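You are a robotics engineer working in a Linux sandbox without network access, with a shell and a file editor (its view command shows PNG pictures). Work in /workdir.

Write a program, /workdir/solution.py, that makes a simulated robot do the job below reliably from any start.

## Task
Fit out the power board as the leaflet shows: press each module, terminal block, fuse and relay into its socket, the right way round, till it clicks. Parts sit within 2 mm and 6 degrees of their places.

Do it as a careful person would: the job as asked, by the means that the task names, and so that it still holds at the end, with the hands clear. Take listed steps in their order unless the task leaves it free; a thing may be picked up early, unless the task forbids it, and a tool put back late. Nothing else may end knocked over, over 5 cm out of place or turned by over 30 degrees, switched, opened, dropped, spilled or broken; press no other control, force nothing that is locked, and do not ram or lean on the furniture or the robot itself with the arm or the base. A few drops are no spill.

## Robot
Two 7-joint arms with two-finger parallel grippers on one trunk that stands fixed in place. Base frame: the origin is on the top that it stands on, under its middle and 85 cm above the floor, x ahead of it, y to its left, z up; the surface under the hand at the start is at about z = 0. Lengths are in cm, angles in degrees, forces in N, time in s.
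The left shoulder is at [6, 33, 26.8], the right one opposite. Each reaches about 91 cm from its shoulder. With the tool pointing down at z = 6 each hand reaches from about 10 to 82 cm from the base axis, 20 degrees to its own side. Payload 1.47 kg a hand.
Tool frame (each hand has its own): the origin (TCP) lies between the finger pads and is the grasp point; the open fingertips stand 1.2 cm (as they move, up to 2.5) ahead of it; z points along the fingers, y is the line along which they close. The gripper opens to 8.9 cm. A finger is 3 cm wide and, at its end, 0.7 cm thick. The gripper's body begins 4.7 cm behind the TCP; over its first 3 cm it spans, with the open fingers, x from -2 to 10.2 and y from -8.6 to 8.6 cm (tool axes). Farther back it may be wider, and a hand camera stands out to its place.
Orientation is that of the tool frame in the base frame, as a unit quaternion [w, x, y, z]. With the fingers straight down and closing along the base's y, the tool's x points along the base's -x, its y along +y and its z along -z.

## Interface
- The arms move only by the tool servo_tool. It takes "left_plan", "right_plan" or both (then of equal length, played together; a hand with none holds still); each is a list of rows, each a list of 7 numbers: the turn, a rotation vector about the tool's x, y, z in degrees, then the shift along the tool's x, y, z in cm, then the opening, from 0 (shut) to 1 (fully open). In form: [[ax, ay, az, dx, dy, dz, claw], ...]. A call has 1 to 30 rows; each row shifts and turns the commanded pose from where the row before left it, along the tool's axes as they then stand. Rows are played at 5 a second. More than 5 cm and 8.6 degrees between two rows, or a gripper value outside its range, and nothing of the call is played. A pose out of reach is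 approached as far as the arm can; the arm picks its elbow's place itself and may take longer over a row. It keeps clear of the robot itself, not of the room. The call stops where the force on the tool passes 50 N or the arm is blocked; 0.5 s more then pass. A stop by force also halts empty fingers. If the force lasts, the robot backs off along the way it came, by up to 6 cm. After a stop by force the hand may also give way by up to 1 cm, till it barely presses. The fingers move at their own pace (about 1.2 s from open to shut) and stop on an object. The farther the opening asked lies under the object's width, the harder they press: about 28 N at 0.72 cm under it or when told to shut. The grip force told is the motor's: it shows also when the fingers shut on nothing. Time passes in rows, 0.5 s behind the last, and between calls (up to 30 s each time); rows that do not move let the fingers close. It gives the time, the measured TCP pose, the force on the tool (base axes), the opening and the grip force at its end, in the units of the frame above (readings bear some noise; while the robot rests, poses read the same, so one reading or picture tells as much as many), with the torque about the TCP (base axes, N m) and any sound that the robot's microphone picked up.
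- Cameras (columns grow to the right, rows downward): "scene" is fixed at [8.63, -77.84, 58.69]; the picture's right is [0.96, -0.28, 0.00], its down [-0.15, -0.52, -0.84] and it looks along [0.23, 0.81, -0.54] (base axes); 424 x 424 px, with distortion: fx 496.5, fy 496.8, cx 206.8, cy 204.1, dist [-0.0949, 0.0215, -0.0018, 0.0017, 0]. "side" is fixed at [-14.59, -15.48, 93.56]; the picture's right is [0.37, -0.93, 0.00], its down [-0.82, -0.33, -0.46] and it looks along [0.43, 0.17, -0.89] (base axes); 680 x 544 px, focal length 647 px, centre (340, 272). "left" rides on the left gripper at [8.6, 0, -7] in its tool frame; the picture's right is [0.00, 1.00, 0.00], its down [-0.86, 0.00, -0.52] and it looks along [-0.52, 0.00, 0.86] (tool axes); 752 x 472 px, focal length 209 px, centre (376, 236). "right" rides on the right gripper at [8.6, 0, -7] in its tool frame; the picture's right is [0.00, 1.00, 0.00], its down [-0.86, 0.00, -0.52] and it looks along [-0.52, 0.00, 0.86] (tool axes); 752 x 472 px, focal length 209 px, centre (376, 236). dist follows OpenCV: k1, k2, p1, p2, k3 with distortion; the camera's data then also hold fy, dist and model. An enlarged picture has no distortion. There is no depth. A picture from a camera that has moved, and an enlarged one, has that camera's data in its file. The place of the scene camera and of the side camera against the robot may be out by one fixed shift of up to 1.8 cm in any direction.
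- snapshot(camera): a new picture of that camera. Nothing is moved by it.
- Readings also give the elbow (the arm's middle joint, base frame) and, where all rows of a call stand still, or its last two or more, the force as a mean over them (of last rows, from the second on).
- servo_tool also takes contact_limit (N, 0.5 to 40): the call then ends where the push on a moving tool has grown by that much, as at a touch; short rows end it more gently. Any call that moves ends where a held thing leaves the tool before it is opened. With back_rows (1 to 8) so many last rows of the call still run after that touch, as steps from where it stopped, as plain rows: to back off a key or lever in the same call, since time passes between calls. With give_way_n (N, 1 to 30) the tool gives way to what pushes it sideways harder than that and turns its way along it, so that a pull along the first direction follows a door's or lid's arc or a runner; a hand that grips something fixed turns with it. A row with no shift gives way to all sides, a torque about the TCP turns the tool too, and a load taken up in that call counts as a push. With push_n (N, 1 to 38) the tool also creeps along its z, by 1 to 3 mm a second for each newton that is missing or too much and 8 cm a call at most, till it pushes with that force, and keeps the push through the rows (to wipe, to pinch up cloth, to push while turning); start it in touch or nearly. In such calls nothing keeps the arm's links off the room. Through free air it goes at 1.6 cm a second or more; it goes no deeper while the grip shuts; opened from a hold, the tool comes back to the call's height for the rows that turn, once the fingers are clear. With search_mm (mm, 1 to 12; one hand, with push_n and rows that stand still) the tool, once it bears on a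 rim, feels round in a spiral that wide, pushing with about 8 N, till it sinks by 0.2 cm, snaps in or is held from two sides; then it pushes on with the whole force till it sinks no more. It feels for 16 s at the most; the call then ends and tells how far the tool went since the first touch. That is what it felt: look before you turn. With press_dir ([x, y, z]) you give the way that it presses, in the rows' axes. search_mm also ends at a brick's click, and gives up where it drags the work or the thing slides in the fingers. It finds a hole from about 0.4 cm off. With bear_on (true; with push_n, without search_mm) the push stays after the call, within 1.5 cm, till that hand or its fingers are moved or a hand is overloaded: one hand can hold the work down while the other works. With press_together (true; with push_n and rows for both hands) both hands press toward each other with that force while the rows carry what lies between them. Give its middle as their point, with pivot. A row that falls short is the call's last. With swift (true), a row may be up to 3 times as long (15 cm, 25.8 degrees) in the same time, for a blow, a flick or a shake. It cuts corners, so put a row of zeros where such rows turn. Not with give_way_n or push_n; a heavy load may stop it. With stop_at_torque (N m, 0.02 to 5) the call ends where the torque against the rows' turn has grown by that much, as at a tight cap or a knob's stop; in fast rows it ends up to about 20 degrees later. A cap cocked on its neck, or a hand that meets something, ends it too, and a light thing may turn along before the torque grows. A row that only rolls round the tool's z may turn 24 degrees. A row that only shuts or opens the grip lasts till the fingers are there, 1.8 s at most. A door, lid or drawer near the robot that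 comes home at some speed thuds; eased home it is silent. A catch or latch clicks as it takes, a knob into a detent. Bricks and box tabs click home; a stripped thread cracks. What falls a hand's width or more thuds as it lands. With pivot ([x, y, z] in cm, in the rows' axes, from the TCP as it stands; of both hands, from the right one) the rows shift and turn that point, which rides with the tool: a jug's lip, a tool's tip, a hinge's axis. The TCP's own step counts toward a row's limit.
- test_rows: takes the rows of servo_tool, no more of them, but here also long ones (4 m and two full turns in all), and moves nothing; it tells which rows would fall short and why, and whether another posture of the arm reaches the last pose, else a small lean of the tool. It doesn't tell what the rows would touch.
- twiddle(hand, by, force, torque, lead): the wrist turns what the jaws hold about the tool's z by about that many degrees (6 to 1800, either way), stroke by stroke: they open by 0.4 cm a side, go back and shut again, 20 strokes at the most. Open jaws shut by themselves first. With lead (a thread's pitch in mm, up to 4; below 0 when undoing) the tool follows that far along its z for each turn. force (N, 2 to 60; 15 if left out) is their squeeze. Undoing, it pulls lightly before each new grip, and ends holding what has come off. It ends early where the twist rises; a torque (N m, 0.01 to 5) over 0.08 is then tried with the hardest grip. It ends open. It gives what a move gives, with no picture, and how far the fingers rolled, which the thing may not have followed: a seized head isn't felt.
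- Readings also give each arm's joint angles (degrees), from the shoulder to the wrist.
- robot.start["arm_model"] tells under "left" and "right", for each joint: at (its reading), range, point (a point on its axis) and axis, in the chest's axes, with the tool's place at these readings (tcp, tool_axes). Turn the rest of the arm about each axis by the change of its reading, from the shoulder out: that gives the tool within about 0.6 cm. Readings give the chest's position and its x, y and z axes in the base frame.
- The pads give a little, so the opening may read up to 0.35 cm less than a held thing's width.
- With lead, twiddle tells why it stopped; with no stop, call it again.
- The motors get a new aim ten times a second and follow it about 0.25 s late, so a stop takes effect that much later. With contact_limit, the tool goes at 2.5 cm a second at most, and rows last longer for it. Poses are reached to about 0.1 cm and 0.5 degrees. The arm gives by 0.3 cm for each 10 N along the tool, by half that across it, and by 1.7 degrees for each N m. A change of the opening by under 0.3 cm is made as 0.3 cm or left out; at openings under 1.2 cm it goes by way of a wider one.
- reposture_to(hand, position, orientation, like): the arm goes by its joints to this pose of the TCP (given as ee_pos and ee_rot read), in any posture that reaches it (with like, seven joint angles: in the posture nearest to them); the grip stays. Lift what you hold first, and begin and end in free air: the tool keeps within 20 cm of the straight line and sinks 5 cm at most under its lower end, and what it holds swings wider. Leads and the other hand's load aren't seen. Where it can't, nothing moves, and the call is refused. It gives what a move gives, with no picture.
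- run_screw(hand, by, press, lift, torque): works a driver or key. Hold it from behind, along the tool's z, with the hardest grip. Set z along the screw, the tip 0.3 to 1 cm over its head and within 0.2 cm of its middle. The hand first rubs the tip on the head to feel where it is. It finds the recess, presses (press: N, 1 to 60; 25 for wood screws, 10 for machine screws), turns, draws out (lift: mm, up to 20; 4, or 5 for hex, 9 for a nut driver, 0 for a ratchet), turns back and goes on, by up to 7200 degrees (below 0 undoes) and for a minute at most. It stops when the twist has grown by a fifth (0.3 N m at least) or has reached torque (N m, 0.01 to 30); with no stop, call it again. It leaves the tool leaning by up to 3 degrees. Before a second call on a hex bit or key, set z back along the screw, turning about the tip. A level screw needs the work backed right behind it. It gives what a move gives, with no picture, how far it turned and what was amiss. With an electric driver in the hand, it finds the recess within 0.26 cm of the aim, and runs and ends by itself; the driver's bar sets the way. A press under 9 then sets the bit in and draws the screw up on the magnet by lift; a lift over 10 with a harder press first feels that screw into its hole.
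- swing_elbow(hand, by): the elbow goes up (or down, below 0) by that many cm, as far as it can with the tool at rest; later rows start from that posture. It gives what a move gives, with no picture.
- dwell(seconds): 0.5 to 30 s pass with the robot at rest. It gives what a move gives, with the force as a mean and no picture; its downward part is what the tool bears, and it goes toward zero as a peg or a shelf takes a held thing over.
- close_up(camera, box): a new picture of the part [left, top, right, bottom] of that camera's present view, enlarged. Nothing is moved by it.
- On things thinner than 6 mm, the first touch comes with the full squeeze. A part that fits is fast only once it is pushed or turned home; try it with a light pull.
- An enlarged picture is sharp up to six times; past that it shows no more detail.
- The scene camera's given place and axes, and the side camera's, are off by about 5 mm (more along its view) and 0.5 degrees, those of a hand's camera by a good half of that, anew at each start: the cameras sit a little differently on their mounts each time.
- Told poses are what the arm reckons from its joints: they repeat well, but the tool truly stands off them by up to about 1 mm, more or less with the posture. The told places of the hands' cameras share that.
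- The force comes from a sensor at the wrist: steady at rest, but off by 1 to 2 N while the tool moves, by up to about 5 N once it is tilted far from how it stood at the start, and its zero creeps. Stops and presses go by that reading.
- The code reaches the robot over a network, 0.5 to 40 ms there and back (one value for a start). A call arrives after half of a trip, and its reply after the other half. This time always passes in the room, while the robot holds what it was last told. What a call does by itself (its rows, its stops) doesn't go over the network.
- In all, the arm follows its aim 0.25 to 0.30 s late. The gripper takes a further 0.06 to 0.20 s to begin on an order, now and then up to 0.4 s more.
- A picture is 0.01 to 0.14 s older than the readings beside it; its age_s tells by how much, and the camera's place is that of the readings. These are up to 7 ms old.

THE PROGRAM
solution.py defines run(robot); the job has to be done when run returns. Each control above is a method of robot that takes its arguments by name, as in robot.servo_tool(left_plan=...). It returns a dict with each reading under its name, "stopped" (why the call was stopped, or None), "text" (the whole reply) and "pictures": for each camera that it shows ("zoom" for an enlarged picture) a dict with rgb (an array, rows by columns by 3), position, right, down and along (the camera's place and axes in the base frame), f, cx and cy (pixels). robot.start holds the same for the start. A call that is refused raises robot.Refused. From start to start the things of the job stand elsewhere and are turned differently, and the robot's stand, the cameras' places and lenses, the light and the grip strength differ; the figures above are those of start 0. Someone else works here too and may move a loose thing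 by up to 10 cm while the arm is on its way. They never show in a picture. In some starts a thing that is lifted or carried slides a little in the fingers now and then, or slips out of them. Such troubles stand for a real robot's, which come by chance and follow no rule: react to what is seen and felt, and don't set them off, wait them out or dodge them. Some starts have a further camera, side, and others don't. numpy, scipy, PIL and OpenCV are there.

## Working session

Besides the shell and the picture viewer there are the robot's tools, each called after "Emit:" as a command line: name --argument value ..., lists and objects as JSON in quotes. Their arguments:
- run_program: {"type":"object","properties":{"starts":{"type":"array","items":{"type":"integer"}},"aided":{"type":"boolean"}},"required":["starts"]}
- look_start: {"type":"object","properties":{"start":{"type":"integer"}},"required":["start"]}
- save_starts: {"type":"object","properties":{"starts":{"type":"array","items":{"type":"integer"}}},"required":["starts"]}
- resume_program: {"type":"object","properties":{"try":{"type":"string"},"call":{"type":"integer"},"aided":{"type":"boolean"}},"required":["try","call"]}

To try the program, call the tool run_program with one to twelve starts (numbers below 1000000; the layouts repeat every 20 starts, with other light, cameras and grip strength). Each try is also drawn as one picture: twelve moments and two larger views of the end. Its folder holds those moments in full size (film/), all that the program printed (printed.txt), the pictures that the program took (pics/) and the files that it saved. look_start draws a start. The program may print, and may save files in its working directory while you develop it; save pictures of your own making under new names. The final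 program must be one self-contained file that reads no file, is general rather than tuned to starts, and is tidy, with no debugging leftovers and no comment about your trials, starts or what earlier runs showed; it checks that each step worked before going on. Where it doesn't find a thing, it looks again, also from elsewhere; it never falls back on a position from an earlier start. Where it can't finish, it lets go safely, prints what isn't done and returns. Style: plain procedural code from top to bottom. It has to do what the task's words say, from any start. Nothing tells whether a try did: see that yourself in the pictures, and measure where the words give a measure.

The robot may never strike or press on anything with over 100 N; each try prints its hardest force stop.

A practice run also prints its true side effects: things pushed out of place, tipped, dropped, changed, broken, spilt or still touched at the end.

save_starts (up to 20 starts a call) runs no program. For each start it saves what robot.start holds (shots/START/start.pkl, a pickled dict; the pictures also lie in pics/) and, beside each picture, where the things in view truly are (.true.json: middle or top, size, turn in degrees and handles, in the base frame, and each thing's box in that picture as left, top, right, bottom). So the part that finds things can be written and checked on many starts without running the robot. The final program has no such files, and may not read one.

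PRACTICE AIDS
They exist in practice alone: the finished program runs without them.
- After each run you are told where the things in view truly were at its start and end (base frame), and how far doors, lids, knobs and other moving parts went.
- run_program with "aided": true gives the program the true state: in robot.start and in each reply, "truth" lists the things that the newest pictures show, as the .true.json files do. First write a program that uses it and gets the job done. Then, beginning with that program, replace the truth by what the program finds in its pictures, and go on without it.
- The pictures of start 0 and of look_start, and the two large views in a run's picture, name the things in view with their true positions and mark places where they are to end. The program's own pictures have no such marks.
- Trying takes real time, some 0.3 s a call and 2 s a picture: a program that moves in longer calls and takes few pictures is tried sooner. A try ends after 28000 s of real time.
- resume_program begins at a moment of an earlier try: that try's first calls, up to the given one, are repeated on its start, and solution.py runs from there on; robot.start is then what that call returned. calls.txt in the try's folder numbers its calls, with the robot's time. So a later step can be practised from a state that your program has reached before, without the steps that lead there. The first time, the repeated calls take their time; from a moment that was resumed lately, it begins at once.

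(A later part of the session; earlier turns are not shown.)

```bash
cd /workdir && ls && ls src dev runs && wc -l src/* dev/*.py
```

```text
__pycache__
dev
mk.sh
pics
runs
shots
solution.py
src
start0
tr.py
dev:
ba.py
ba2.py
base.py
boards.py
cams005.pkl
devlog.py
e1.py
e2.py
e3.py
e4.py
fb.py
fp.py
he.py
he006.pkl
lg.py
lib.py
mont.py
ov.py
pfit.py
t_board.py
t_ik.py
x1.py
x2.py
xbase.py

runs:
002_start3
003_start0
004_start2
005_start2
006_start2
006_start22
007_start2
008_start0
008_start3
009_start21
009_start22
009_start23
009_start24
009_start25
009_start26
009_start27
009_start28
009_start29
009_start30

src:
a_head.py
b_models.py
b_models2.py
c_fit.py
d_arm.py
e_space.py
f_move.py
g_board.py
   50 src/a_head.py
   50 src/b_models.py
   76 src/b_models2.py
  144 src/c_fit.py
   61 src/d_arm.py
  138 src/e_space.py
  214 src/f_move.py
   99 src/g_board.py
   39 dev/ba.py
   49 dev/ba2.py
   59 dev/base.py
    1 dev/boards.py
   24 dev/devlog.py
   15 dev/e1.py
   22 dev/e2.py
   21 dev/e3.py
   47 dev/e4.py
   24 dev/fb.py
   62 dev/fp.py
   21 dev/he.py
    9 dev/lg.py
   35 dev/lib.py
   15 dev/mont.py
   18 dev/ov.py
   56 dev/pfit.py
    9 dev/t_board.py
    9 dev/t_ik.py
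   38 dev/x1.py
   25 dev/x2.py
   48 dev/xbase.py
 1478 total
```

```bash
cd /workdir && cat src/a_head.py src/b_models.py src/b_models2.py src/c_fit.py
```

```text
"""Fits out the power board in the leaflet's order: modules, terminal blocks, fuses, relays.

Lengths are in cm and angles in degrees. A pose is a 4 x 4 matrix.
"""
import functools
import itertools
from types import SimpleNamespace as Record

import cv2
import numpy as np
from scipy.spatial.transform import Rotation


# ---------------------------------------------------------------- poses

def pose(rot=np.eye(3), pos=(0, 0, 0)):
    T = np.eye(4)
    T[:3, :3], T[:3, 3] = rot, pos
    return T


def shift(x=0.0, y=0.0, z=0.0):
    return pose(pos=(x, y, z))


def turn(x=0.0, y=0.0, z=0.0):
    return pose(Rotation.from_rotvec([x, y, z], degrees=True).as_matrix())


def inverse(T):
    return pose(T[:3, :3].T, -T[:3, :3].T @ T[:3, 3])


def carry(T, points):
    return np.asarray(points, float) @ T[:3, :3].T + T[:3, 3]


def turn_vector(rot):
    return Rotation.from_matrix(rot).as_rotvec(degrees=True)


def unit(v):
    return v / (np.linalg.norm(v, axis=-1, keepdims=True) + 1e-12)


def apart(A, B):
    """Distance and angle between two poses."""
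    return np.linalg.norm(A[:3, 3] - B[:3, 3]), np.linalg.norm(turn_vector(A[:3, :3].T @ B[:3, :3]))


# ---------------------------------------------------------------- what the kit looks like

PAINTS = {"bench": (120, 120, 120), "black": (30, 30, 30), "white": (220, 220, 220), "metal": (130, 130, 130),
          "hole": (5, 5, 5), "gold": (150, 105, 30), "yellow": (170, 125, 10), "red": (170, 22, 15),
          "blue": (18, 50, 150), "pcb blue": (22, 65, 140), "purple": (75, 30, 135), "green": (40, 130, 55),
          "pcb green": (18, 75, 35), "pink": (200, 130, 160), "print": (90, 90, 90)}
PAINT_INDEX = {name: k for k, name in enumerate(PAINTS)}


def edge_colour(inner, outer):
    """The direction in colour space along which an edge between two paints is looked for."""
    change = np.subtract(PAINTS[inner], PAINTS[outer], dtype=float)
    brightness = 0.3
    if "print" in (inner, outer) or (outer == "bench" and inner not in ("black", "white", "hole")):
        brightness = 0.0
    return unit(change - (1 - brightness) * change.mean())


EDGE_COLOUR = np.array([[edge_colour(inner, outer) for outer in PAINTS] for inner in PAINTS])


def block(xs, ys, zs, paint, bevel=0.0, edges=True):
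    """A box; a single number stands for a span to both sides of zero."""
    spans = [sorted(span) if np.ndim(span) else (-span, span) for span in (xs, ys, zs)]
    return Record(low=[s[0] for s in spans], high=[s[1] for s in spans], paint=paint, bevel=bevel, edges=edges)


def about(middle, half):
    return middle - half, middle + half


def build_model(blocks, spacing=0.12):
    """The boxes as arrays, with points spread along their edges."""
    model = Record(low=np.array([b.low for b in blocks], float), high=np.array([b.high for b in blocks], float),
                   paint=np.array([PAINT_INDEX[b.paint] for b in blocks]), bevel=np.array([b.bevel for b in blocks]))
    rows = []
    for k, b in enumerate(blocks):
        size = model.high[k] - model.low[k]
        for axis, side1, side2 in itertools.product(range(3), (0, 1), (0, 1)):
            count = int((size[axis] - 2 * b.bevel) / spacing) if b.edges else 0
            face1, face2 = np.eye(3)[(axis + 1) % 3], np.eye(3)[(axis + 2) % 3]
            for n in range(count):
                along = (b.bevel + (n + 0.5) / count * (size[axis] - 2 * b.bevel)) * np.eye(3)[axis]
                point = model.low[k] + along + size * (side1 * face1 + side2 * face2)
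                rows.append([*point, *face1 * (2 * side1 - 1), *face2 * (2 * side2 - 1), k])
    rows = np.array(rows).reshape(-1, 10)
    model.edge = Record(point=rows[:, :3], face1=rows[:, 3:6], face2=rows[:, 6:9], box=rows[:, 9].astype(int))
    return model


# The board's frame: origin in the middle of its top face, x toward the relays, y toward the red fuse.
# A part's frame: origin in the middle of the face that comes to rest on its socket, axes as the board's once fitted.
RELAY_SEATS = [(3.4, 6.6, 1.3), (3.4, 1.6, 1.3)]
FUSE_SEATS = {"red": (-0.8, 7.0, 0.9), "blue": (-0.8, 3.8, 0.9), "yellow": (-0.8, 0.6, 0.9)}
TERMINAL_SEATS = {2: (-4.4, 5.6, 0.8), 4: (-4.4, -1.2, 0.8)}
DRIVER_SEAT, CONTROLLER_SEAT = (3.2, -3.0, 0.85), (1.4, -7.2, 0.85)


def board_blocks():
    blocks = [block(5.89, 9.19, (-0.16, 0), "pcb green"), block(about(-0.6, 0.3), about(-3.4, 0.39), (0, 0.12), "black")]
    for x, y, top in RELAY_SEATS:
        blocks += [block(about(x, 1.49), about(y, 1.49), (0, top), "black"),
                   block((x - 1.458, x - 1.268), about(y, 1.31), (top, top + 0.003), "white"),
                   block((x - 1.5, x - 1.49), about(y, 1.31), (0.76, 1.19), "white")]
    for colour, (x, y, top) in FUSE_SEATS.items():
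        blocks += [block(about(x, 0.445), about(y, 1.09), (0, top - 0.01), "black"),
                   block((x - 1.157, x - 0.543), about(y, 1.105), (0, 0.004), colour)]
    for poles, (x, y, top) in TERMINAL_SEATS.items():
        blocks += [block(about(x, 0.57), about(y, 0.254 * poles + 0.17), (0, top), "green"),
                   block(about(x, 0.373), about(y, 0.254 * poles - 0.026), (top, top + 0.003), "hole")]
    for (x, y, top), length, row in ((DRIVER_SEAT, 1.1, 0.635), (CONTROLLER_SEAT, 1.99, 0.762)):
        blocks += [block(about(x, length), about(y + row, 0.21), (0, top), "yellow"),
                   block(about(x, length), about(y - row, 0.21), (0, top), "black")]
    return blocks


def pin_rows(count, row):
    blocks = []
    for y, paint in ((row, "yellow"), (-row, "black")):
        blocks.append(block(0.127 * count, about(y, 0.125), (0, 0.25), paint))
        blocks += [block(about(0.254 * (k - (count - 1) / 2), 0.032), about(y, 0.032), (-0.6, 0), "gold") for k in range(count)]
    return blocks


def controller_blocks():
    return [block(2.07, 0.905, (0.25, 0.41), "pcb blue"), block(1.91, (0.625, 0.906), (0.41, 0.414), "yellow"),
            block((1.265, 2.15), 0.38, (0.41, 0.79), "metal", 0.05),
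            block(about(-0.3, 0.36), 0.36, (0.41, 0.525), "black")] + pin_rows(15, 0.762)


def driver_blocks():
    return [block(1.185, 0.785, (0.25, 0.41), "purple"), block(1.025, (0.5, 0.786), (0.41, 0.414), "yellow"),
            block(0.455, 0.45, (0.41, 1.4), "metal"),
            block(about(-0.85, 0.14), 0.14, (0.41, 0.53), "metal", edges=False)] + pin_rows(8, 0.635)


def terminal_blocks(poles):
    half = 0.254 * poles
    blocks = [block(0.75, half + 0.06, (0, 1.2), "green", 0.05), block(0.355, half - 0.045, (-0.69, 0), "green"),
              block(0.275, half - 0.125, (-0.8, -0.69), "green")]
    for y in 0.508 * np.arange(poles) + 0.254 - half:
        blocks += [block((-0.753, -0.75), about(y, 0.17), (0.3, 0.8), "black"),
                   block(about(-0.3, 0.17), about(y, 0.17), (1.2, 1.21), "metal", edges=False),
                   block(about(-0.3, 0.035), about(y, 0.16), (1.21, 1.215), "black")]
    return blocks


def fuse_blocks(colour):
    blocks = [block(0.2, 0.915, (0, 1.04), colour, 0.03), block(0.253, 0.948, (1.04, 1.235), colour, 0.03),
              block(0.16, 0.28, (1.235, 1.238), "print", edges=False)]
    for side in (1, -1):
        blocks += [block(0.04, (side * 0.2, side * 0.73), (-0.65, 0), "metal"),
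                   block(0.08, about(side * 0.68, 0.09), (1.235, 1.238), "metal")]
    return blocks


def relay_blocks():
    return [block(1.39, 1.39, (0, 2.49), "black", 0.1), block((-1.27, -0.79), 1.215, (2.49, 2.493), "white"),
            block((-1.393, -1.39), 1.215, (0.19, 0.67), "white"), block((-0.35, 0.65), 1.05, (2.49, 2.492), "print", edges=False),
            block(about(0.85, 0.04), 0.325, (-1.1, 0), "gold"), block(about(-0.9, 0.325), 0.04, (-1.1, 0), "gold"),
            block(0.325, about(0.9, 0.04), (-1.1, 0), "gold"), block(0.325, about(-0.9, 0.04), (-1.1, 0), "gold")]


BOARD = build_model(board_blocks(), 0.2)


# ---------------------------------------------------------------- fitting a model's edges to pictures

def project(view, points):
    """Pixel positions and depths of points given in the base frame."""
    q = (points - view.eye[:3, 3]) @ view.eye[:3, :3]
    depth = np.maximum(q[..., 2], 1e-3)
    return view.centre + view.f * q[..., :2] / depth[..., None], depth


def rays(view, pixels):
    flat = (np.asarray(pixels, float) - view.centre) / view.f
    return np.concatenate([flat, np.ones(flat.shape[:-1] + (1,))], -1) @ view.eye[:3, :3].T


def sample(image, pixels):
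    grid = np.asarray(pixels, np.float32)
    return cv2.remap(image, grid[..., 0], grid[..., 1], cv2.INTER_LINEAR, borderMode=cv2.BORDER_REPLICATE)


def first_hit(model, origins, directions):
    """For each ray the first box that it meets (-1 for none) and how far along the ray that is."""
    slope = (1 / np.where(abs(directions) < 1e-9, 1e-9, directions)).astype(np.float32)
    origins = np.broadcast_to(origins, directions.shape).astype(np.float32)
    near, far = np.float32(0), np.float32(1e9)
    for axis in range(3):
        a = (model.low[:, axis].astype(np.float32) - origins[:, axis, None]) * slope[:, axis, None]
        b = (model.high[:, axis].astype(np.float32) - origins[:, axis, None]) * slope[:, axis, None]
        near, far = np.maximum(near, np.minimum(a, b)), np.minimum(far, np.maximum(a, b))
    near = np.where(near <= far, near, np.inf)
    reach = near.min(1)
    return np.where(np.isfinite(reach), near.argmin(1), -1), reach


def hidden(view, points):
    """Which points lie outside the picture, or behind something known to stand in its way."""
    pixels, depth = project(view, points)
    height, width = view.image.shape[:2]
    out = (depth < 1) | (pixels < 3).any(-1) | (pixels[..., 0] > width - 4) | (pixels[..., 1] > height - 4)
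    for model, T in view.blockers:
        eye = carry(inverse(T), view.eye[:3, 3])
        out |= first_hit(model, eye, carry(inverse(T), points) - eye)[1] < 0.998
    return out


def outline(model, T, view):
    """The points on the model's edges that a view shows, and the change of colour to expect across each."""
    edge, eye = model.edge, carry(inverse(T), view.eye[:3, 3])
    sight = eye - edge.point
    index = np.nonzero(((sight * edge.face1).sum(1) > 0) != ((sight * edge.face2).sum(1) > 0))[0]
    index = index[~hidden(view, carry(T, edge.point[index]))]
    point, corner, box = edge.point[index], edge.face1[index] + edge.face2[index], edge.box[index]
    outward = unit(np.cross(np.cross(edge.face1[index], edge.face2[index]), sight[index]))
    outward *= np.sign((outward * corner).sum(1))[:, None]
    inside, reach = first_hit(model, eye, point - 0.008 * outward - eye)
    outside, _ = first_hit(model, eye, point + 0.02 * outward - eye)
    inner, outer = model.paint[box], np.where(outside < 0, PAINT_INDEX["bench"], model.paint[outside])
    keep = (inside == box) & (inner != outer)
    point = point + model.bevel[box, None] * (outward - corner)
    pixel = project(view, carry(T, point))[0]
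    along = unit(project(view, carry(T, point + 0.01 * np.cross(edge.face1[index], edge.face2[index])))[0] - pixel)
    normal = along[:, ::-1] * [1, -1]
    normal *= np.sign((normal * (project(view, carry(T, point + 0.01 * outward))[0] - pixel)).sum(1))[:, None]
    change = EDGE_COLOUR[inner, outer]
    keep &= change.any(1)
    return Record(index=index[keep], point=point[keep], pixel=pixel[keep], normal=normal[keep], change=change[keep])


def edge_profiles(view, line, reach):
    """How strongly the picture shows the expected change at each whole step across the edge points."""
    steps = np.arange(-reach - 1, reach + 2)
    across = line.pixel[:, None] + steps[None, :, None] * line.normal[:, None]
    along = (line.normal[:, ::-1] * [1, -1])[:, None] * 1.5
    colours = sum(sample(view.image, across + k * along) for k in (-1, 0, 1)) / 3
    level = colours.mean(2)
    level = 0.5 * level.mean(1, keepdims=True) + 0.25 * (level[:, :-2] + level[:, 2:]) + 12
    return ((colours[:, :-2] - colours[:, 2:]) * line.change[:, None]).sum(2) / level


def nearest_peaks(profile, expected, window):
    """The offset and strength of the best edge near the expected offset in each profile."""
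    reach = profile.shape[1] // 2
    steps = np.arange(1 - reach, reach)
    middle = profile[:, 1:-1]
    peak = (middle >= profile[:, :-2]) & (middle > profile[:, 2:]) & (middle > 0)
    merit = np.sqrt(np.where(peak, middle, 0)) * np.exp(-0.5 * ((steps - expected[:, None]) / window) ** 2)
    rows, best = np.arange(len(profile)), merit.argmax(1)
    a, b, c = profile[rows, best], profile[rows, best + 1], profile[rows, best + 2]
    offset = steps[best] + np.clip(0.5 * (a - c) / np.minimum(a - 2 * b + c, -1e-6), -0.5, 0.5)
    return offset, np.where(merit[rows, best] > 1e-4, np.clip(b / 0.16 - 0.2, 0, 1), 0)


def fit_edges(terms, start, spread, windows=(0.12, 0.06, 0.03, 0.015), prior=None):
    """Finds the numbers x that lay model edges on picture edges.

    Each term is (model, view, placing), where placing(x) is the model's pose as that view has it. spread says
    how far each number may stray from prior. Returns x and the share of the edges that the pictures confirm.
    """
    x, spread = np.array(start, float), np.asarray(spread, float)
    prior = x.copy() if prior is None else prior
    support = 0.0
    for window in windows:
        found = []
        for model, view, placing in terms:
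            T = placing(x)
            line = outline(model, T, view)
            if len(line.point) < 4:
                continue
            scale = view.f / project(view, T[None, :3, 3])[1][0]
            width = max(window * scale, 0.9)
            slopes = np.zeros((len(line.point), len(x)))
            for k in np.nonzero(spread)[0]:
                moved = placing(x + 1e-3 * (np.arange(len(x)) == k))
                if abs(moved - T).max() > 0:
                    slopes[:, k] = ((project(view, carry(moved, line.point))[0] - line.pixel) * line.normal).sum(1) / 1e-3
            found.append((edge_profiles(view, line, int(2.5 * width) + 2), slopes, width, max(0.025 * scale, 1.2)))
        if not found:
            return x, 0.0
        step = np.zeros(len(x))
        for narrowing in (1.0, 0.8, 0.6, 0.5):
            normal_matrix = np.diag(1 / np.maximum(spread, 1e-6) ** 2)
            pull, agreement = normal_matrix @ (prior - x), []
            for profile, slopes, width, tolerance in found:
                offset, strength = nearest_peaks(profile, slopes @ step, width * narrowing)
                miss = offset - slopes @ step
                weight = 0.5 * strength / (1 + (miss / (width * narrowing)) ** 2) ** 2 / width
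                normal_matrix += slopes.T @ (slopes * weight[:, None])
                pull += slopes.T @ (weight * offset)
                agreement.append(strength * np.exp(-0.5 * (miss / tolerance) ** 2))
            step = np.linalg.solve(normal_matrix, pull)
        x += step
        support = np.concatenate(agreement).mean()
    return x, support


def nudged(T, x):
    """T turned by x[3:6] about its own origin and shifted by x[:3], both along the base's axes."""
    return pose(turn(*x[3:6])[:3, :3] @ T[:3, :3], T[:3, 3] + x[:3])


def fit_pose(model, T, views, spread=(0.5, 0.5, 0.5, 15, 15, 15), windows=(0.12, 0.08, 0.05, 0.03, 0.015)):
    x, support = fit_edges([(model, view, lambda x: nudged(T, x)) for view in views], np.zeros(6), spread, windows)
    return nudged(T, x), support
```

```bash
cd /workdir && cat src/d_arm.py src/e_space.py src/f_move.py
```

```text
# ---------------------------------------------------------------- the arms' geometry

DOWN = turn(y=180)
UPPER_ARM, FOREARM, WRIST_TO_TOOL = np.array([5.25, 0, 29.3]), np.array([-7.75, 0, 34.25]), np.array([-7.6, 0, 24.67])
JOINT_LOW = np.array([-175, -116, -175, -3, -175, -95, -175.0])
JOINT_HIGH = np.array([175, 118, 175, 181, 175, 178, 175.0])


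def about_y(angles):
    c, s, o = np.cos(np.radians(angles)), np.sin(np.radians(angles)), np.zeros(np.shape(angles))
    return np.stack([c, o, s, o, o + 1, o, -s, o, c], -1).reshape(np.shape(angles) + (3, 3))


def about_z(angles):
    c, s, o = np.cos(np.radians(angles)), np.sin(np.radians(angles)), np.zeros(np.shape(angles))
    return np.stack([c, -s, o, s, c, o, o, o, o + 1], -1).reshape(np.shape(angles) + (3, 3))


def arctan(y, x):
    return np.degrees(np.arctan2(y, x))


def link_frames(arm, postures):
    """Axes and origins of the seven links for each posture; the last pair is the tool's."""
    q = np.atleast_2d(postures) * arm.signs
    axes = [about_z(q[:, 0])]
    for k in range(1, 7):
        axes.append(axes[-1] @ (about_y if k % 2 else about_z)(q[:, k]))
    axes[6] = axes[6] * [-1, -1, 1]
    shoulder = np.broadcast_to(arm.shoulder, (len(q), 3))
    elbow = shoulder + axes[2] @ UPPER_ARM
    wrist = elbow + axes[3] @ FOREARM
    return axes, [shoulder, shoulder, elbow, elbow, wrist, wrist, wrist + axes[5] @ WRIST_TO_TOOL]


def postures_for(arm, T, last_joint=np.arange(-172, 173, 4.0)):
    """All postures that put the tool at T, solved in closed form for each setting of the last joint."""
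    hand_axes = (T[:3, :3] * [-1, -1, 1]) @ about_z(-last_joint)
    wrist = T[:3, 3] - arm.shoulder - hand_axes @ WRIST_TO_TOOL
    upper, fore = np.linalg.norm(UPPER_ARM), np.linalg.norm(FOREARM)
    bend = ((wrist ** 2).sum(1) - upper ** 2 - fore ** 2) / (2 * upper * fore)
    elbow = np.degrees(np.arccos(np.clip(bend, -1, 1))) + arctan(*UPPER_ARM[::2]) - arctan(*FOREARM[::2])
    lean = arctan(*(UPPER_ARM + about_y(elbow) @ FOREARM).T[::2])
    line, hinge = unit(wrist), hand_axes[:, :, 1]
    along = (line * hinge).sum(1)
    swivel = -along / (np.tan(np.radians(elbow - lean)) * np.sqrt(1 - along ** 2) + 1e-9)
    across = unit(hinge - along[:, None] * line)
    possible = (abs(bend) < 0.97) & (abs(swivel) < 1)
    found = []
    for way in (1, -1):
        side = swivel[:, None] * across + way * np.sqrt(np.maximum(1 - swivel ** 2, 0))[:, None] * np.cross(line, across)
        A = np.stack([side, np.cross(line, side), line], -1) @ about_y(-lean)
        B = (A @ about_y(elbow)).transpose(0, 2, 1) @ hand_axes
        for sign in (1, -1):
            found.append(np.stack([arctan(sign * A[:, 1, 2], sign * A[:, 0, 2]), sign * arctan(np.hypot(A[:, 0, 2], A[:, 1, 2]), A[:, 2, 2]),
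                                   arctan(sign * A[:, 2, 1], -sign * A[:, 2, 0]), elbow, arctan(-B[:, 0, 1], B[:, 1, 1]),
                                   arctan(-B[:, 2, 0], B[:, 2, 2]), last_joint], 1)[possible])
    found = np.concatenate(found) * arm.signs
    return found[((found > JOINT_LOW + 4) & (found < JOINT_HIGH - 4)).all(1)]


# ---------------------------------------------------------------- what must not be bumped

TABLE, MAT_TOP, FOAM_TOP = -2.08, -1.18, -0.18
WIDEST = 8.89
LOOSE_PARTS_HEIGHT = 4.8


def solids_of(blocks, T=np.eye(4)):
    """Rounded boxes, one in a row: axes, middle, half sizes of the core, and the radius around the core."""
    return placed(T, np.array([[*np.eye(3).ravel(), *np.add(b.high, b.low) / 2,
                                *np.maximum(np.subtract(b.high, b.low) / 2 - b.bevel, 0), b.bevel] for b in blocks]))


def placed(T, solids):
    axes = T[:3, :3] @ solids[:, :9].reshape(-1, 3, 3)
    return np.c_[axes.reshape(-1, 9), carry(T, solids[:, 9:12]), solids[:, 12:]]


def balls_of(blocks, spacing):
    """Balls (x, y, z, radius) spread over the surfaces of rounded boxes."""
    balls = []
    for row in solids_of(blocks):
        counts = np.ceil(2 * row[12:15] / spacing).astype(int) + 1
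        grid = np.array(list(itertools.product(*(np.linspace(-1, 1, n) for n in counts))))
        grid = grid[abs(grid).max(1) == 1]
        balls.append(np.c_[row[9:12] + grid * row[12:15], np.full(len(grid), row[15])])
    return np.concatenate(balls)


def moved(T, balls):
    return np.c_[carry(T, balls[:, :3]), balls[:, 3]]


def gaps(balls, solids, within=4.0):
    """How far each ball is from the nearest solid, as long as that is less than within."""
    def distances(points, some):
        axes = some[:, :9].reshape(-1, 3, 3)
        local = (points @ axes.transpose(1, 0, 2).reshape(3, -1)).reshape(len(points), -1, 3)
        out = abs(local - np.einsum("nj,njk->nk", some[:, 9:12], axes)) - some[:, 12:15]
        x, y, z = np.maximum(out, 0).transpose(2, 0, 1)
        return np.sqrt(x * x + y * y + z * z) + np.minimum(np.maximum(np.maximum(out[..., 0], out[..., 1]), out[..., 2]), 0) - some[:, 15]

    flat = balls.reshape(-1, 4)
    middle = (flat[:, :3].min(0) + flat[:, :3].max(0)) / 2
    spread = (np.linalg.norm(flat[:, :3] - middle, axis=1) + flat[:, 3]).max()
    near = solids[distances(middle[None], solids)[0] < spread + within]
    if not len(near):
        return np.full(balls.shape[:-1], within)
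    return np.minimum(distances(flat[:, :3], near).min(1) - flat[:, 3], within).reshape(balls.shape[:-1])


def fingertip(opening):
    """How far the fingertips stand ahead of the tool's origin."""
    return np.sqrt(5.5 ** 2 - (opening / 2 - 0.9) ** 2) - 2.97


def finger_blocks(opening):
    tip, blocks = fingertip(opening), []
    for side in (1, -1):
        inner = side * opening / 2
        blocks += [block(1.6, (inner, inner + side * 0.72), (tip - 4.3, tip), "black"),
                   block(0.9, (inner + side * 0.5, inner + side * 1.4), (tip - 4.3, tip - 0.65), "black")]
    return blocks


def palm_blocks(opening):
    tip = fingertip(opening)
    blocks = [block(2.7, 5.2, (-8, -4.4), "white", 1.0), block(3.6, 5.3, (-15, -7), "white", 1.5), block((-5.3, -3), 1.8, (-15, -8.3), "black")]
    for side in (1, -1):
        inner = side * opening / 2
        blocks += [block(1.55, (inner, inner + side * 2.2), (tip - 7.2, tip - 3.7), "black", 0.4),
                   block(1.2, (inner + side, inner + side * 4.9), (-8, tip - 5.3), "black", 0.6)]
    return blocks


CAMERA_BLOCKS = [block((6.3, 10.2), 2.3, (-10.7, -6.7), "black", 0.5), block((3, 7.5), 1.0, (-13.5, -9), "black", 1.0)]
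LINK_BALLS = np.array([  # link, place in its frame, radius
    (0, 0, 0, -22, 5), (0, 0, 0, -16, 5), (0, 0, 0, -10, 5), (0, 0, 0, -5, 5.5), (0, 0, 0, 0, 6), (1, 0, 6.5, 0, 6), (1, 0, 5, 8, 5.5),
    (1, 0, 1, 15, 5), (2, -4, 0, -9, 5), (2, 0, 3, 0, 5.5), (3, 0, -4, 0, 5.5), (3, -4, -3, 6, 5), (3, -7.75, 0, 12, 4.5),
    (3, -7.75, 0, 19, 4.5), (4, 0, -3, -9, 4.5), (4, 0, -6, -4, 4.3), (4, 0, -6, 0, 4.3), (5, 0, 1.5, 0, 4.3), (5, -4, 0, 0, 4.5),
    (5, -7.6, 0, 1, 4.5), (5, -7.6, 0, 6, 4.3), (6, 0, 2, -11.5, 4), (6, 0, -2, -11.5, 4), (6, 0, 2.7, -6.5, 3), (6, 0, -2.7, -6.5, 3),
    (6, 8.3, 0, -8.7, 3), (6, -4, 0, -11, 2.5), (6, 0, 0, -0.5, 2.8)])
LINKS = LINK_BALLS[:, 0].astype(int)
MAY_MEET = (LINKS[:, None] - LINKS[None, :] >= 3) & ((LINKS[None, :] < 2) | (LINKS[:, None] == 6))


@functools.lru_cache(maxsize=None)
def hand_shape(opening):
    fingers, rest = finger_blocks(opening), palm_blocks(opening) + CAMERA_BLOCKS
    fine = np.concatenate([balls_of(fingers, 0.4), balls_of(rest, 1.3)])
    return Record(solids=solids_of(fingers + rest), fine=fine, coarse=balls_of(fingers + rest, 4.4), tips=balls_of(fingers, 0.55),
                  model=build_model(fingers + palm_blocks(opening), 99))


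def arm_balls(arm, postures):
    axes, origins = link_frames(arm, postures)
    centres = np.stack([origins[int(row[0])] + axes[int(row[0])] @ row[1:4] for row in LINK_BALLS], 1)
    return np.concatenate([centres, np.broadcast_to(LINK_BALLS[:, 4:], centres.shape[:2] + (1,))], -1)


def arm_solids(arm, posture, opening):
    balls = arm_balls(arm, posture)[0][LINKS < 6]
    axes, origins = link_frames(arm, posture)
    links = np.c_[np.tile(np.eye(3).ravel(), (len(balls), 1)), balls[:, :3], np.zeros((len(balls), 3)), balls[:, 3]]
    return np.concatenate([links, placed(pose(axes[6][0], origins[6][0]), hand_shape(round(opening, 1)).solids)])


def arm_gaps(arm, postures, solids):
    """For each posture how far the arm stays from the solids and from itself."""
    balls = arm_balls(arm, postures)
    a, b = np.nonzero(MAY_MEET)
    own = np.linalg.norm(balls[:, a, :3] - balls[:, b, :3], axis=-1) - balls[:, a, 3] - balls[:, b, 3]
    return np.minimum(gaps(balls[:, (LINKS > 0) & (LINKS < 6)], solids).min(1), own.min(1))


def stand_solids(arms):
    """The post between the arms, and the flanges under them."""
    blocks = [block(4.7, 4.7, (-5, 14.7), None, 4.7), block((-10, 8), 3.2, (10, 13.5), None)]
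    post = solids_of([block(2.4, 2.4, (-3, 80), None, 2.4)], shift(z=12) @ turn(y=-12))
    flanges = [solids_of([block(6.1, 2.6, (0, 1.2), None)], shift(*arm.shoulder[:2]) @ turn(z=angle))
               for arm in arms for angle in range(0, 180, 45)]
    columns = [solids_of([block(4.7, 4.7, (-5, 19), None, 4.7)], shift(*arm.shoulder[:2])) for arm in arms]
    return np.concatenate([solids_of(blocks), post] + flanges + columns)


def bench_solids(board):
    """The table and all that is set up around the board: mat, fuse foam, brackets, leaflet, drawers and bench tools."""
    blocks = [block(150, 150, (TABLE - 9, TABLE), None), block(9.1, 25, (TABLE - 9, MAT_TOP), None),
              block(about(-4.8, 0.8), about(17.8, 6.3), (TABLE, FOAM_TOP), None), block(6.0, 9.3, (TABLE, 0), None),
              block((-5.0, -3.6), (-7.4, -5.0), (0, 1.2), None),
              block((-7, 4.5), (36, 51), (TABLE, 5), None), block((-15, 50), (51, 100), (TABLE, 12), None),
              block((31, 70), 100, (TABLE, 50), None)]
    blocks += [block((x * 4.8, x * 6.5), (y * 8.1, y * 9.8), (TABLE, 0.4), None) for x in (1, -1) for y in (1, -1)]
    blocks += [b for b in board_blocks() if b.high[2] - b.low[2] > 0.5]
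    leaflet = solids_of([block((0, 15), (-21.5, 23.5), (0, 30.2), None)], board @ shift(10.3, 0, TABLE) @ turn(y=26))
    return np.concatenate([solids_of(blocks, board), leaflet])


# ---------------------------------------------------------------- moving

NOMINAL_MOUNT = shift(8.6, 0, -7.03) @ turn(y=-31.165) @ turn(z=90)
TRAVEL_GAP = 1.5


class Setback(Exception):
    """A step did not work out; the part is looked for and tried again."""


def set_up(robot):
    """The record of all that is known about the robot and the bench."""
    cell = Record(robot=robot, now=robot.start, arms=[], board=None, parts=[], random=np.random.default_rng(0),
                  bench=solids_of([block(150, 150, (-9, 15), None), block((36, 150), 150, (-9, 22), None)]))
    for name, side in (("right", -1), ("left", 1)):
        model = robot.start["arm_model"][name]
        arm = Record(name=name, side=side, shoulder=np.add(model["point"][1], robot.start["chest position"]),
                     signs=np.array([round(model["axis"][0][2]), 1] * 4)[:7], opening=WIDEST, asked=WIDEST, load=None,
                     mount=NOMINAL_MOUNT, bias=np.zeros(3), eye_bias=np.zeros(3), white=np.ones(3), calibrated=False)
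        arm.eye_bias = told_tool(robot.start["pictures"][name])[:3, 3] - tool(cell, arm)[:3, 3]
        cell.arms.append(arm)
    cell.arms[0].other, cell.arms[1].other = cell.arms[::-1]
    cell.stand = stand_solids(cell.arms)
    return cell


def reading(cell, arm, name):
    return np.array(cell.now[f"{arm.name}_{name}"], float)


def tool(cell, arm):
    w, x, y, z = reading(cell, arm, "ee_rot")
    return pose(Rotation.from_quat([x, y, z, w]).as_matrix(), reading(cell, arm, "ee_pos") - arm.bias)


def told_tool(picture):
    """The tool's pose that goes with the place told for a hand camera."""
    axes = Rotation.from_matrix(np.array([picture["right"], picture["down"], picture["along"]]).T).as_matrix()
    return pose(axes, picture["position"]) @ inverse(NOMINAL_MOUNT)


def glide(cell, arm, goal, step=4.0, **options):
    """Takes the tool straight to goal. Returns why it stopped short, or None."""
    start = tool(cell, arm)
    distance, angle = apart(start, goal)
    count = int(max(1, np.ceil(distance / step), np.ceil(angle / 8)))
    twist, axes, rows = turn_vector(start[:3, :3].T @ goal[:3, :3]) / count, start[:3, :3], []
    for _ in range(count):
        rows.append([float(v) for v in (*twist, *axes.T @ (goal[:3, 3] - start[:3, 3]) / count, arm.asked / WIDEST)])
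        axes = axes @ turn(*twist)[:3, :3]
    for first in range(0, count, 30):
        cell.now = cell.robot.servo_tool(**{arm.name + "_plan": rows[first:first + 30]}, **options)
        if cell.now["stopped"]:
            return cell.now["stopped"]
    return None


def set_fingers(cell, arm, opening):
    """Opens or shuts the fingers and returns the width at which they came to rest."""
    arm.asked = float(np.clip(opening, 0, WIDEST))
    cell.now = cell.robot.servo_tool(**{arm.name + "_plan": [[0, 0, 0, 0, 0, 0, arm.asked / WIDEST]]})
    arm.opening = max(float(reading(cell, arm, "opening")), 0.0)
    return arm.opening


def settle(cell, seconds=0.5):
    cell.now = cell.robot.dwell(seconds=seconds)


def surroundings(cell, arm, with_other=True):
    """The solids that a travelling arm has to stay clear of."""
    solids = [cell.bench, cell.stand, solids_of([block(150, 150, (-9, LOOSE_PARTS_HEIGHT), None)])]
    if with_other:
        solids.append(arm_solids(arm.other, reading(cell, arm.other, "joint angles"), arm.other.opening))
        solids.append(solids_of([block(r, r, r, None, r) for r in load_balls(arm.other)[:, 3]],
                                tool(cell, arm.other) @ shift(*load_balls(arm.other)[0, :3])))
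    return np.concatenate(solids)


def load_balls(arm):
    """A ball around what the hand holds, in the tool's frame."""
    if arm.load is None:
        return np.zeros((1, 4))
    return np.array([[*carry(arm.load.in_hand, arm.load.kind.middle), arm.load.kind.radius]])


def travel_balls(arm):
    return np.concatenate([hand_shape(round(arm.opening, 1)).coarse, load_balls(arm)])


def awkwardness(arm, postures):
    """Counts against low elbows, a wrist turned over and joints near their ends."""
    elbow_height = link_frames(arm, postures)[1][2][:, 2] - arm.shoulder[2]
    spare = np.minimum(postures - JOINT_LOW, JOINT_HIGH - postures)
    return (0.25 * np.maximum(0, 24 - elbow_height) + 0.15 * np.maximum(0, 22 - spare).sum(1)
            + 0.04 * np.maximum(0, abs(postures[:, [0, 2, 4]]) - 85).sum(1))


def free_postures(arm, T, solids, near):
    """The postures for T that keep the arm clear, the best first, and what each costs when coming from near."""
    postures = postures_for(arm, T)
    if len(postures):
        clearance = arm_gaps(arm, postures, solids)
        postures, clearance = postures[clearance > TRAVEL_GAP], clearance[clearance > TRAVEL_GAP]
    if not len(postures):
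        return np.zeros((0, 7)), np.zeros(0)
    change = abs(postures - near) * [1, 1, 1, 1, 1, 1, 0.5]
    cost = awkwardness(arm, postures) + 0.012 * change.sum(1) + 0.015 * change.max(1) + 0.6 * (4 - clearance)
    return postures[cost.argsort()], np.sort(cost)


def way_gap(arm, start, end, solids):
    """The least clearance while the joints go straight from start to end; none if the tool strays or sinks on the way."""
    postures = np.linspace(start, end, int(abs(end - start).sum() / 12) + 3)
    axes, origins = link_frames(arm, postures)
    path = origins[6]
    if np.linalg.norm(path - np.linspace(path[0], path[-1], len(path)), axis=1).max() > 15 or path[:, 2].min() < path[[0, -1], 2].min() - 3.5:
        return -1.0
    balls = travel_balls(arm)
    centres = path[:, None] + balls[:, :3] @ axes[6].transpose(0, 2, 1)
    swept = np.concatenate([centres, np.broadcast_to(balls[:, 3:], centres.shape[:2] + (1,))], -1)
    return min(gaps(swept, solids).min(), arm_gaps(arm, postures, solids).min())


def find_route(cell, arm, start, end, solids):
    """Postures that lead from start to end through free air, or None."""
    needed = min(TRAVEL_GAP, way_gap(arm, start, start, solids), way_gap(arm, end, end, solids)) - 0.3
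    if way_gap(arm, start, end, solids) > needed:
        return [end]
    branches = [[start]], [[end]]
    for attempt in range(250):
        via = start + cell.random.uniform(0, 1) * (end - start) + cell.random.normal(0, 1, 7) * min(6 + attempt / 3, 35)
        via = np.clip(via, JOINT_LOW + 8, JOINT_HIGH - 8)
        if way_gap(arm, via, via, solids) < 2.5:
            continue
        links = []
        for grown in branches:
            nearest = sorted(grown, key=lambda branch: abs(branch[-1] - via).sum())[:2]
            links.append(next((branch for branch in grown[:1] + nearest if way_gap(arm, branch[-1], via, solids) > needed), None))
        if all(links):
            return links[0][1:] + [via] + links[1][::-1]
        for grown, link in zip(branches, links):
            if link:
                grown.append(link + [via])
    return None


def follow(cell, arm, route):
    for posture in route:
        axes, origins = link_frames(arm, posture)
        x, y, z, w = Rotation.from_matrix(axes[6][0]).as_quat()
        try:
            cell.now = cell.robot.reposture_to(hand=arm.name, position=(origins[6][0] + arm.bias).tolist(),
                                               orientation=[float(w), float(x), float(y), float(z)], like=posture.tolist())
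        except cell.robot.Refused as refusal:
            cell.refusal = refusal
            return False
        if cell.now["stopped"]:
            raise Setback(f"the {arm.name} arm was stopped on its way: {cell.now['stopped']}")
    return True


def visit(cell, arm, poses, near=None, worst=40.0):
    """Travels to the handiest of the poses, in a posture no more awkward than worst. Returns whether it got there."""
    solids, options = surroundings(cell, arm), []
    for T in poses:
        if gaps(moved(T, travel_balls(arm)), solids).min() > 0.6:
            postures, costs = free_postures(arm, T, solids, reading(cell, arm, "joint angles") if near is None else near)
            options += [(cost, q) for cost, q, awkward in zip(costs, postures, awkwardness(arm, postures)) if awkward < worst]
    tried = []
    for _, posture in sorted(options, key=lambda option: option[0]):
        if len(tried) < 5 and all(abs(posture - earlier).max() > 25 for earlier in tried):
            tried.append(posture)
            route = find_route(cell, arm, reading(cell, arm, "joint angles"), posture, solids)
            if route and follow(cell, arm, route):
                return True
    return False


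def park(cell, arm):
    """Takes a hand out of the way, up and to its own side."""
    places = [shift(*arm.shoulder + [26, 10 * arm.side, 3]) @ turn(z=arm.side * yaw) @ DOWN for yaw in (45, 90, 135)]
    if min(apart(tool(cell, arm), T)[0] for T in places) > 3 and not visit(cell, arm, places):
        raise Setback(f"the {arm.name} arm finds no way to its resting place")


# ---------------------------------------------------------------- looking

def look(cell, arm, target, half):
    """A picture by the hand's camera that shows at least half cm to each side of target."""
    wide = cell.robot.start["pictures"][arm.name]
    size = np.array(wide["rgb"].shape[1::-1], float)
    pixel, depth = project(Record(eye=tool(cell, arm) @ arm.mount, f=wide["f"], centre=size / 2), np.asarray(target, float))
    reach = size / 2 / np.clip(size[1] / 2 * depth / (wide["f"] * half), 1.0, 6.0)
    pixel = np.clip(pixel, reach, size - reach)
    picture = cell.robot.close_up(camera=arm.name, box=[*map(float, pixel - reach), *map(float, pixel + reach)])["pictures"]["zoom"]
    T = shift(*-arm.bias - arm.eye_bias) @ told_tool(picture)
    return Record(image=cv2.GaussianBlur(picture["rgb"].astype(np.float32), (0, 0), 0.8) / arm.white.astype(np.float32),
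                  tool=T, eye=T @ arm.mount, f=picture["f"], centre=np.array([picture["cx"], picture["cy"]]) - 0.5,
                  blockers=[(hand_shape(round(arm.opening, 1)).model, T)])


def viewing_poses(arm, target, bearing, slant, distance):
    """Tool poses from which the camera sees target past the fingers, looking toward bearing at a slant from the vertical."""
    sight = (turn(z=bearing) @ turn(y=-slant))[:3, :3] @ [0, 0, -1]
    poses = []
    for yaw in range(0, 360, 30):
        upright = turn(z=yaw) @ DOWN
        x, _, z = upright[:3, :3].T @ sight
        axes = (upright @ turn(y=arctan(x, z) - np.clip(arctan(x, z), -26, 6)))[:3, :3]
        poses.append(pose(axes, target - distance * sight - axes @ arm.mount[:3, 3]))
    return poses
```

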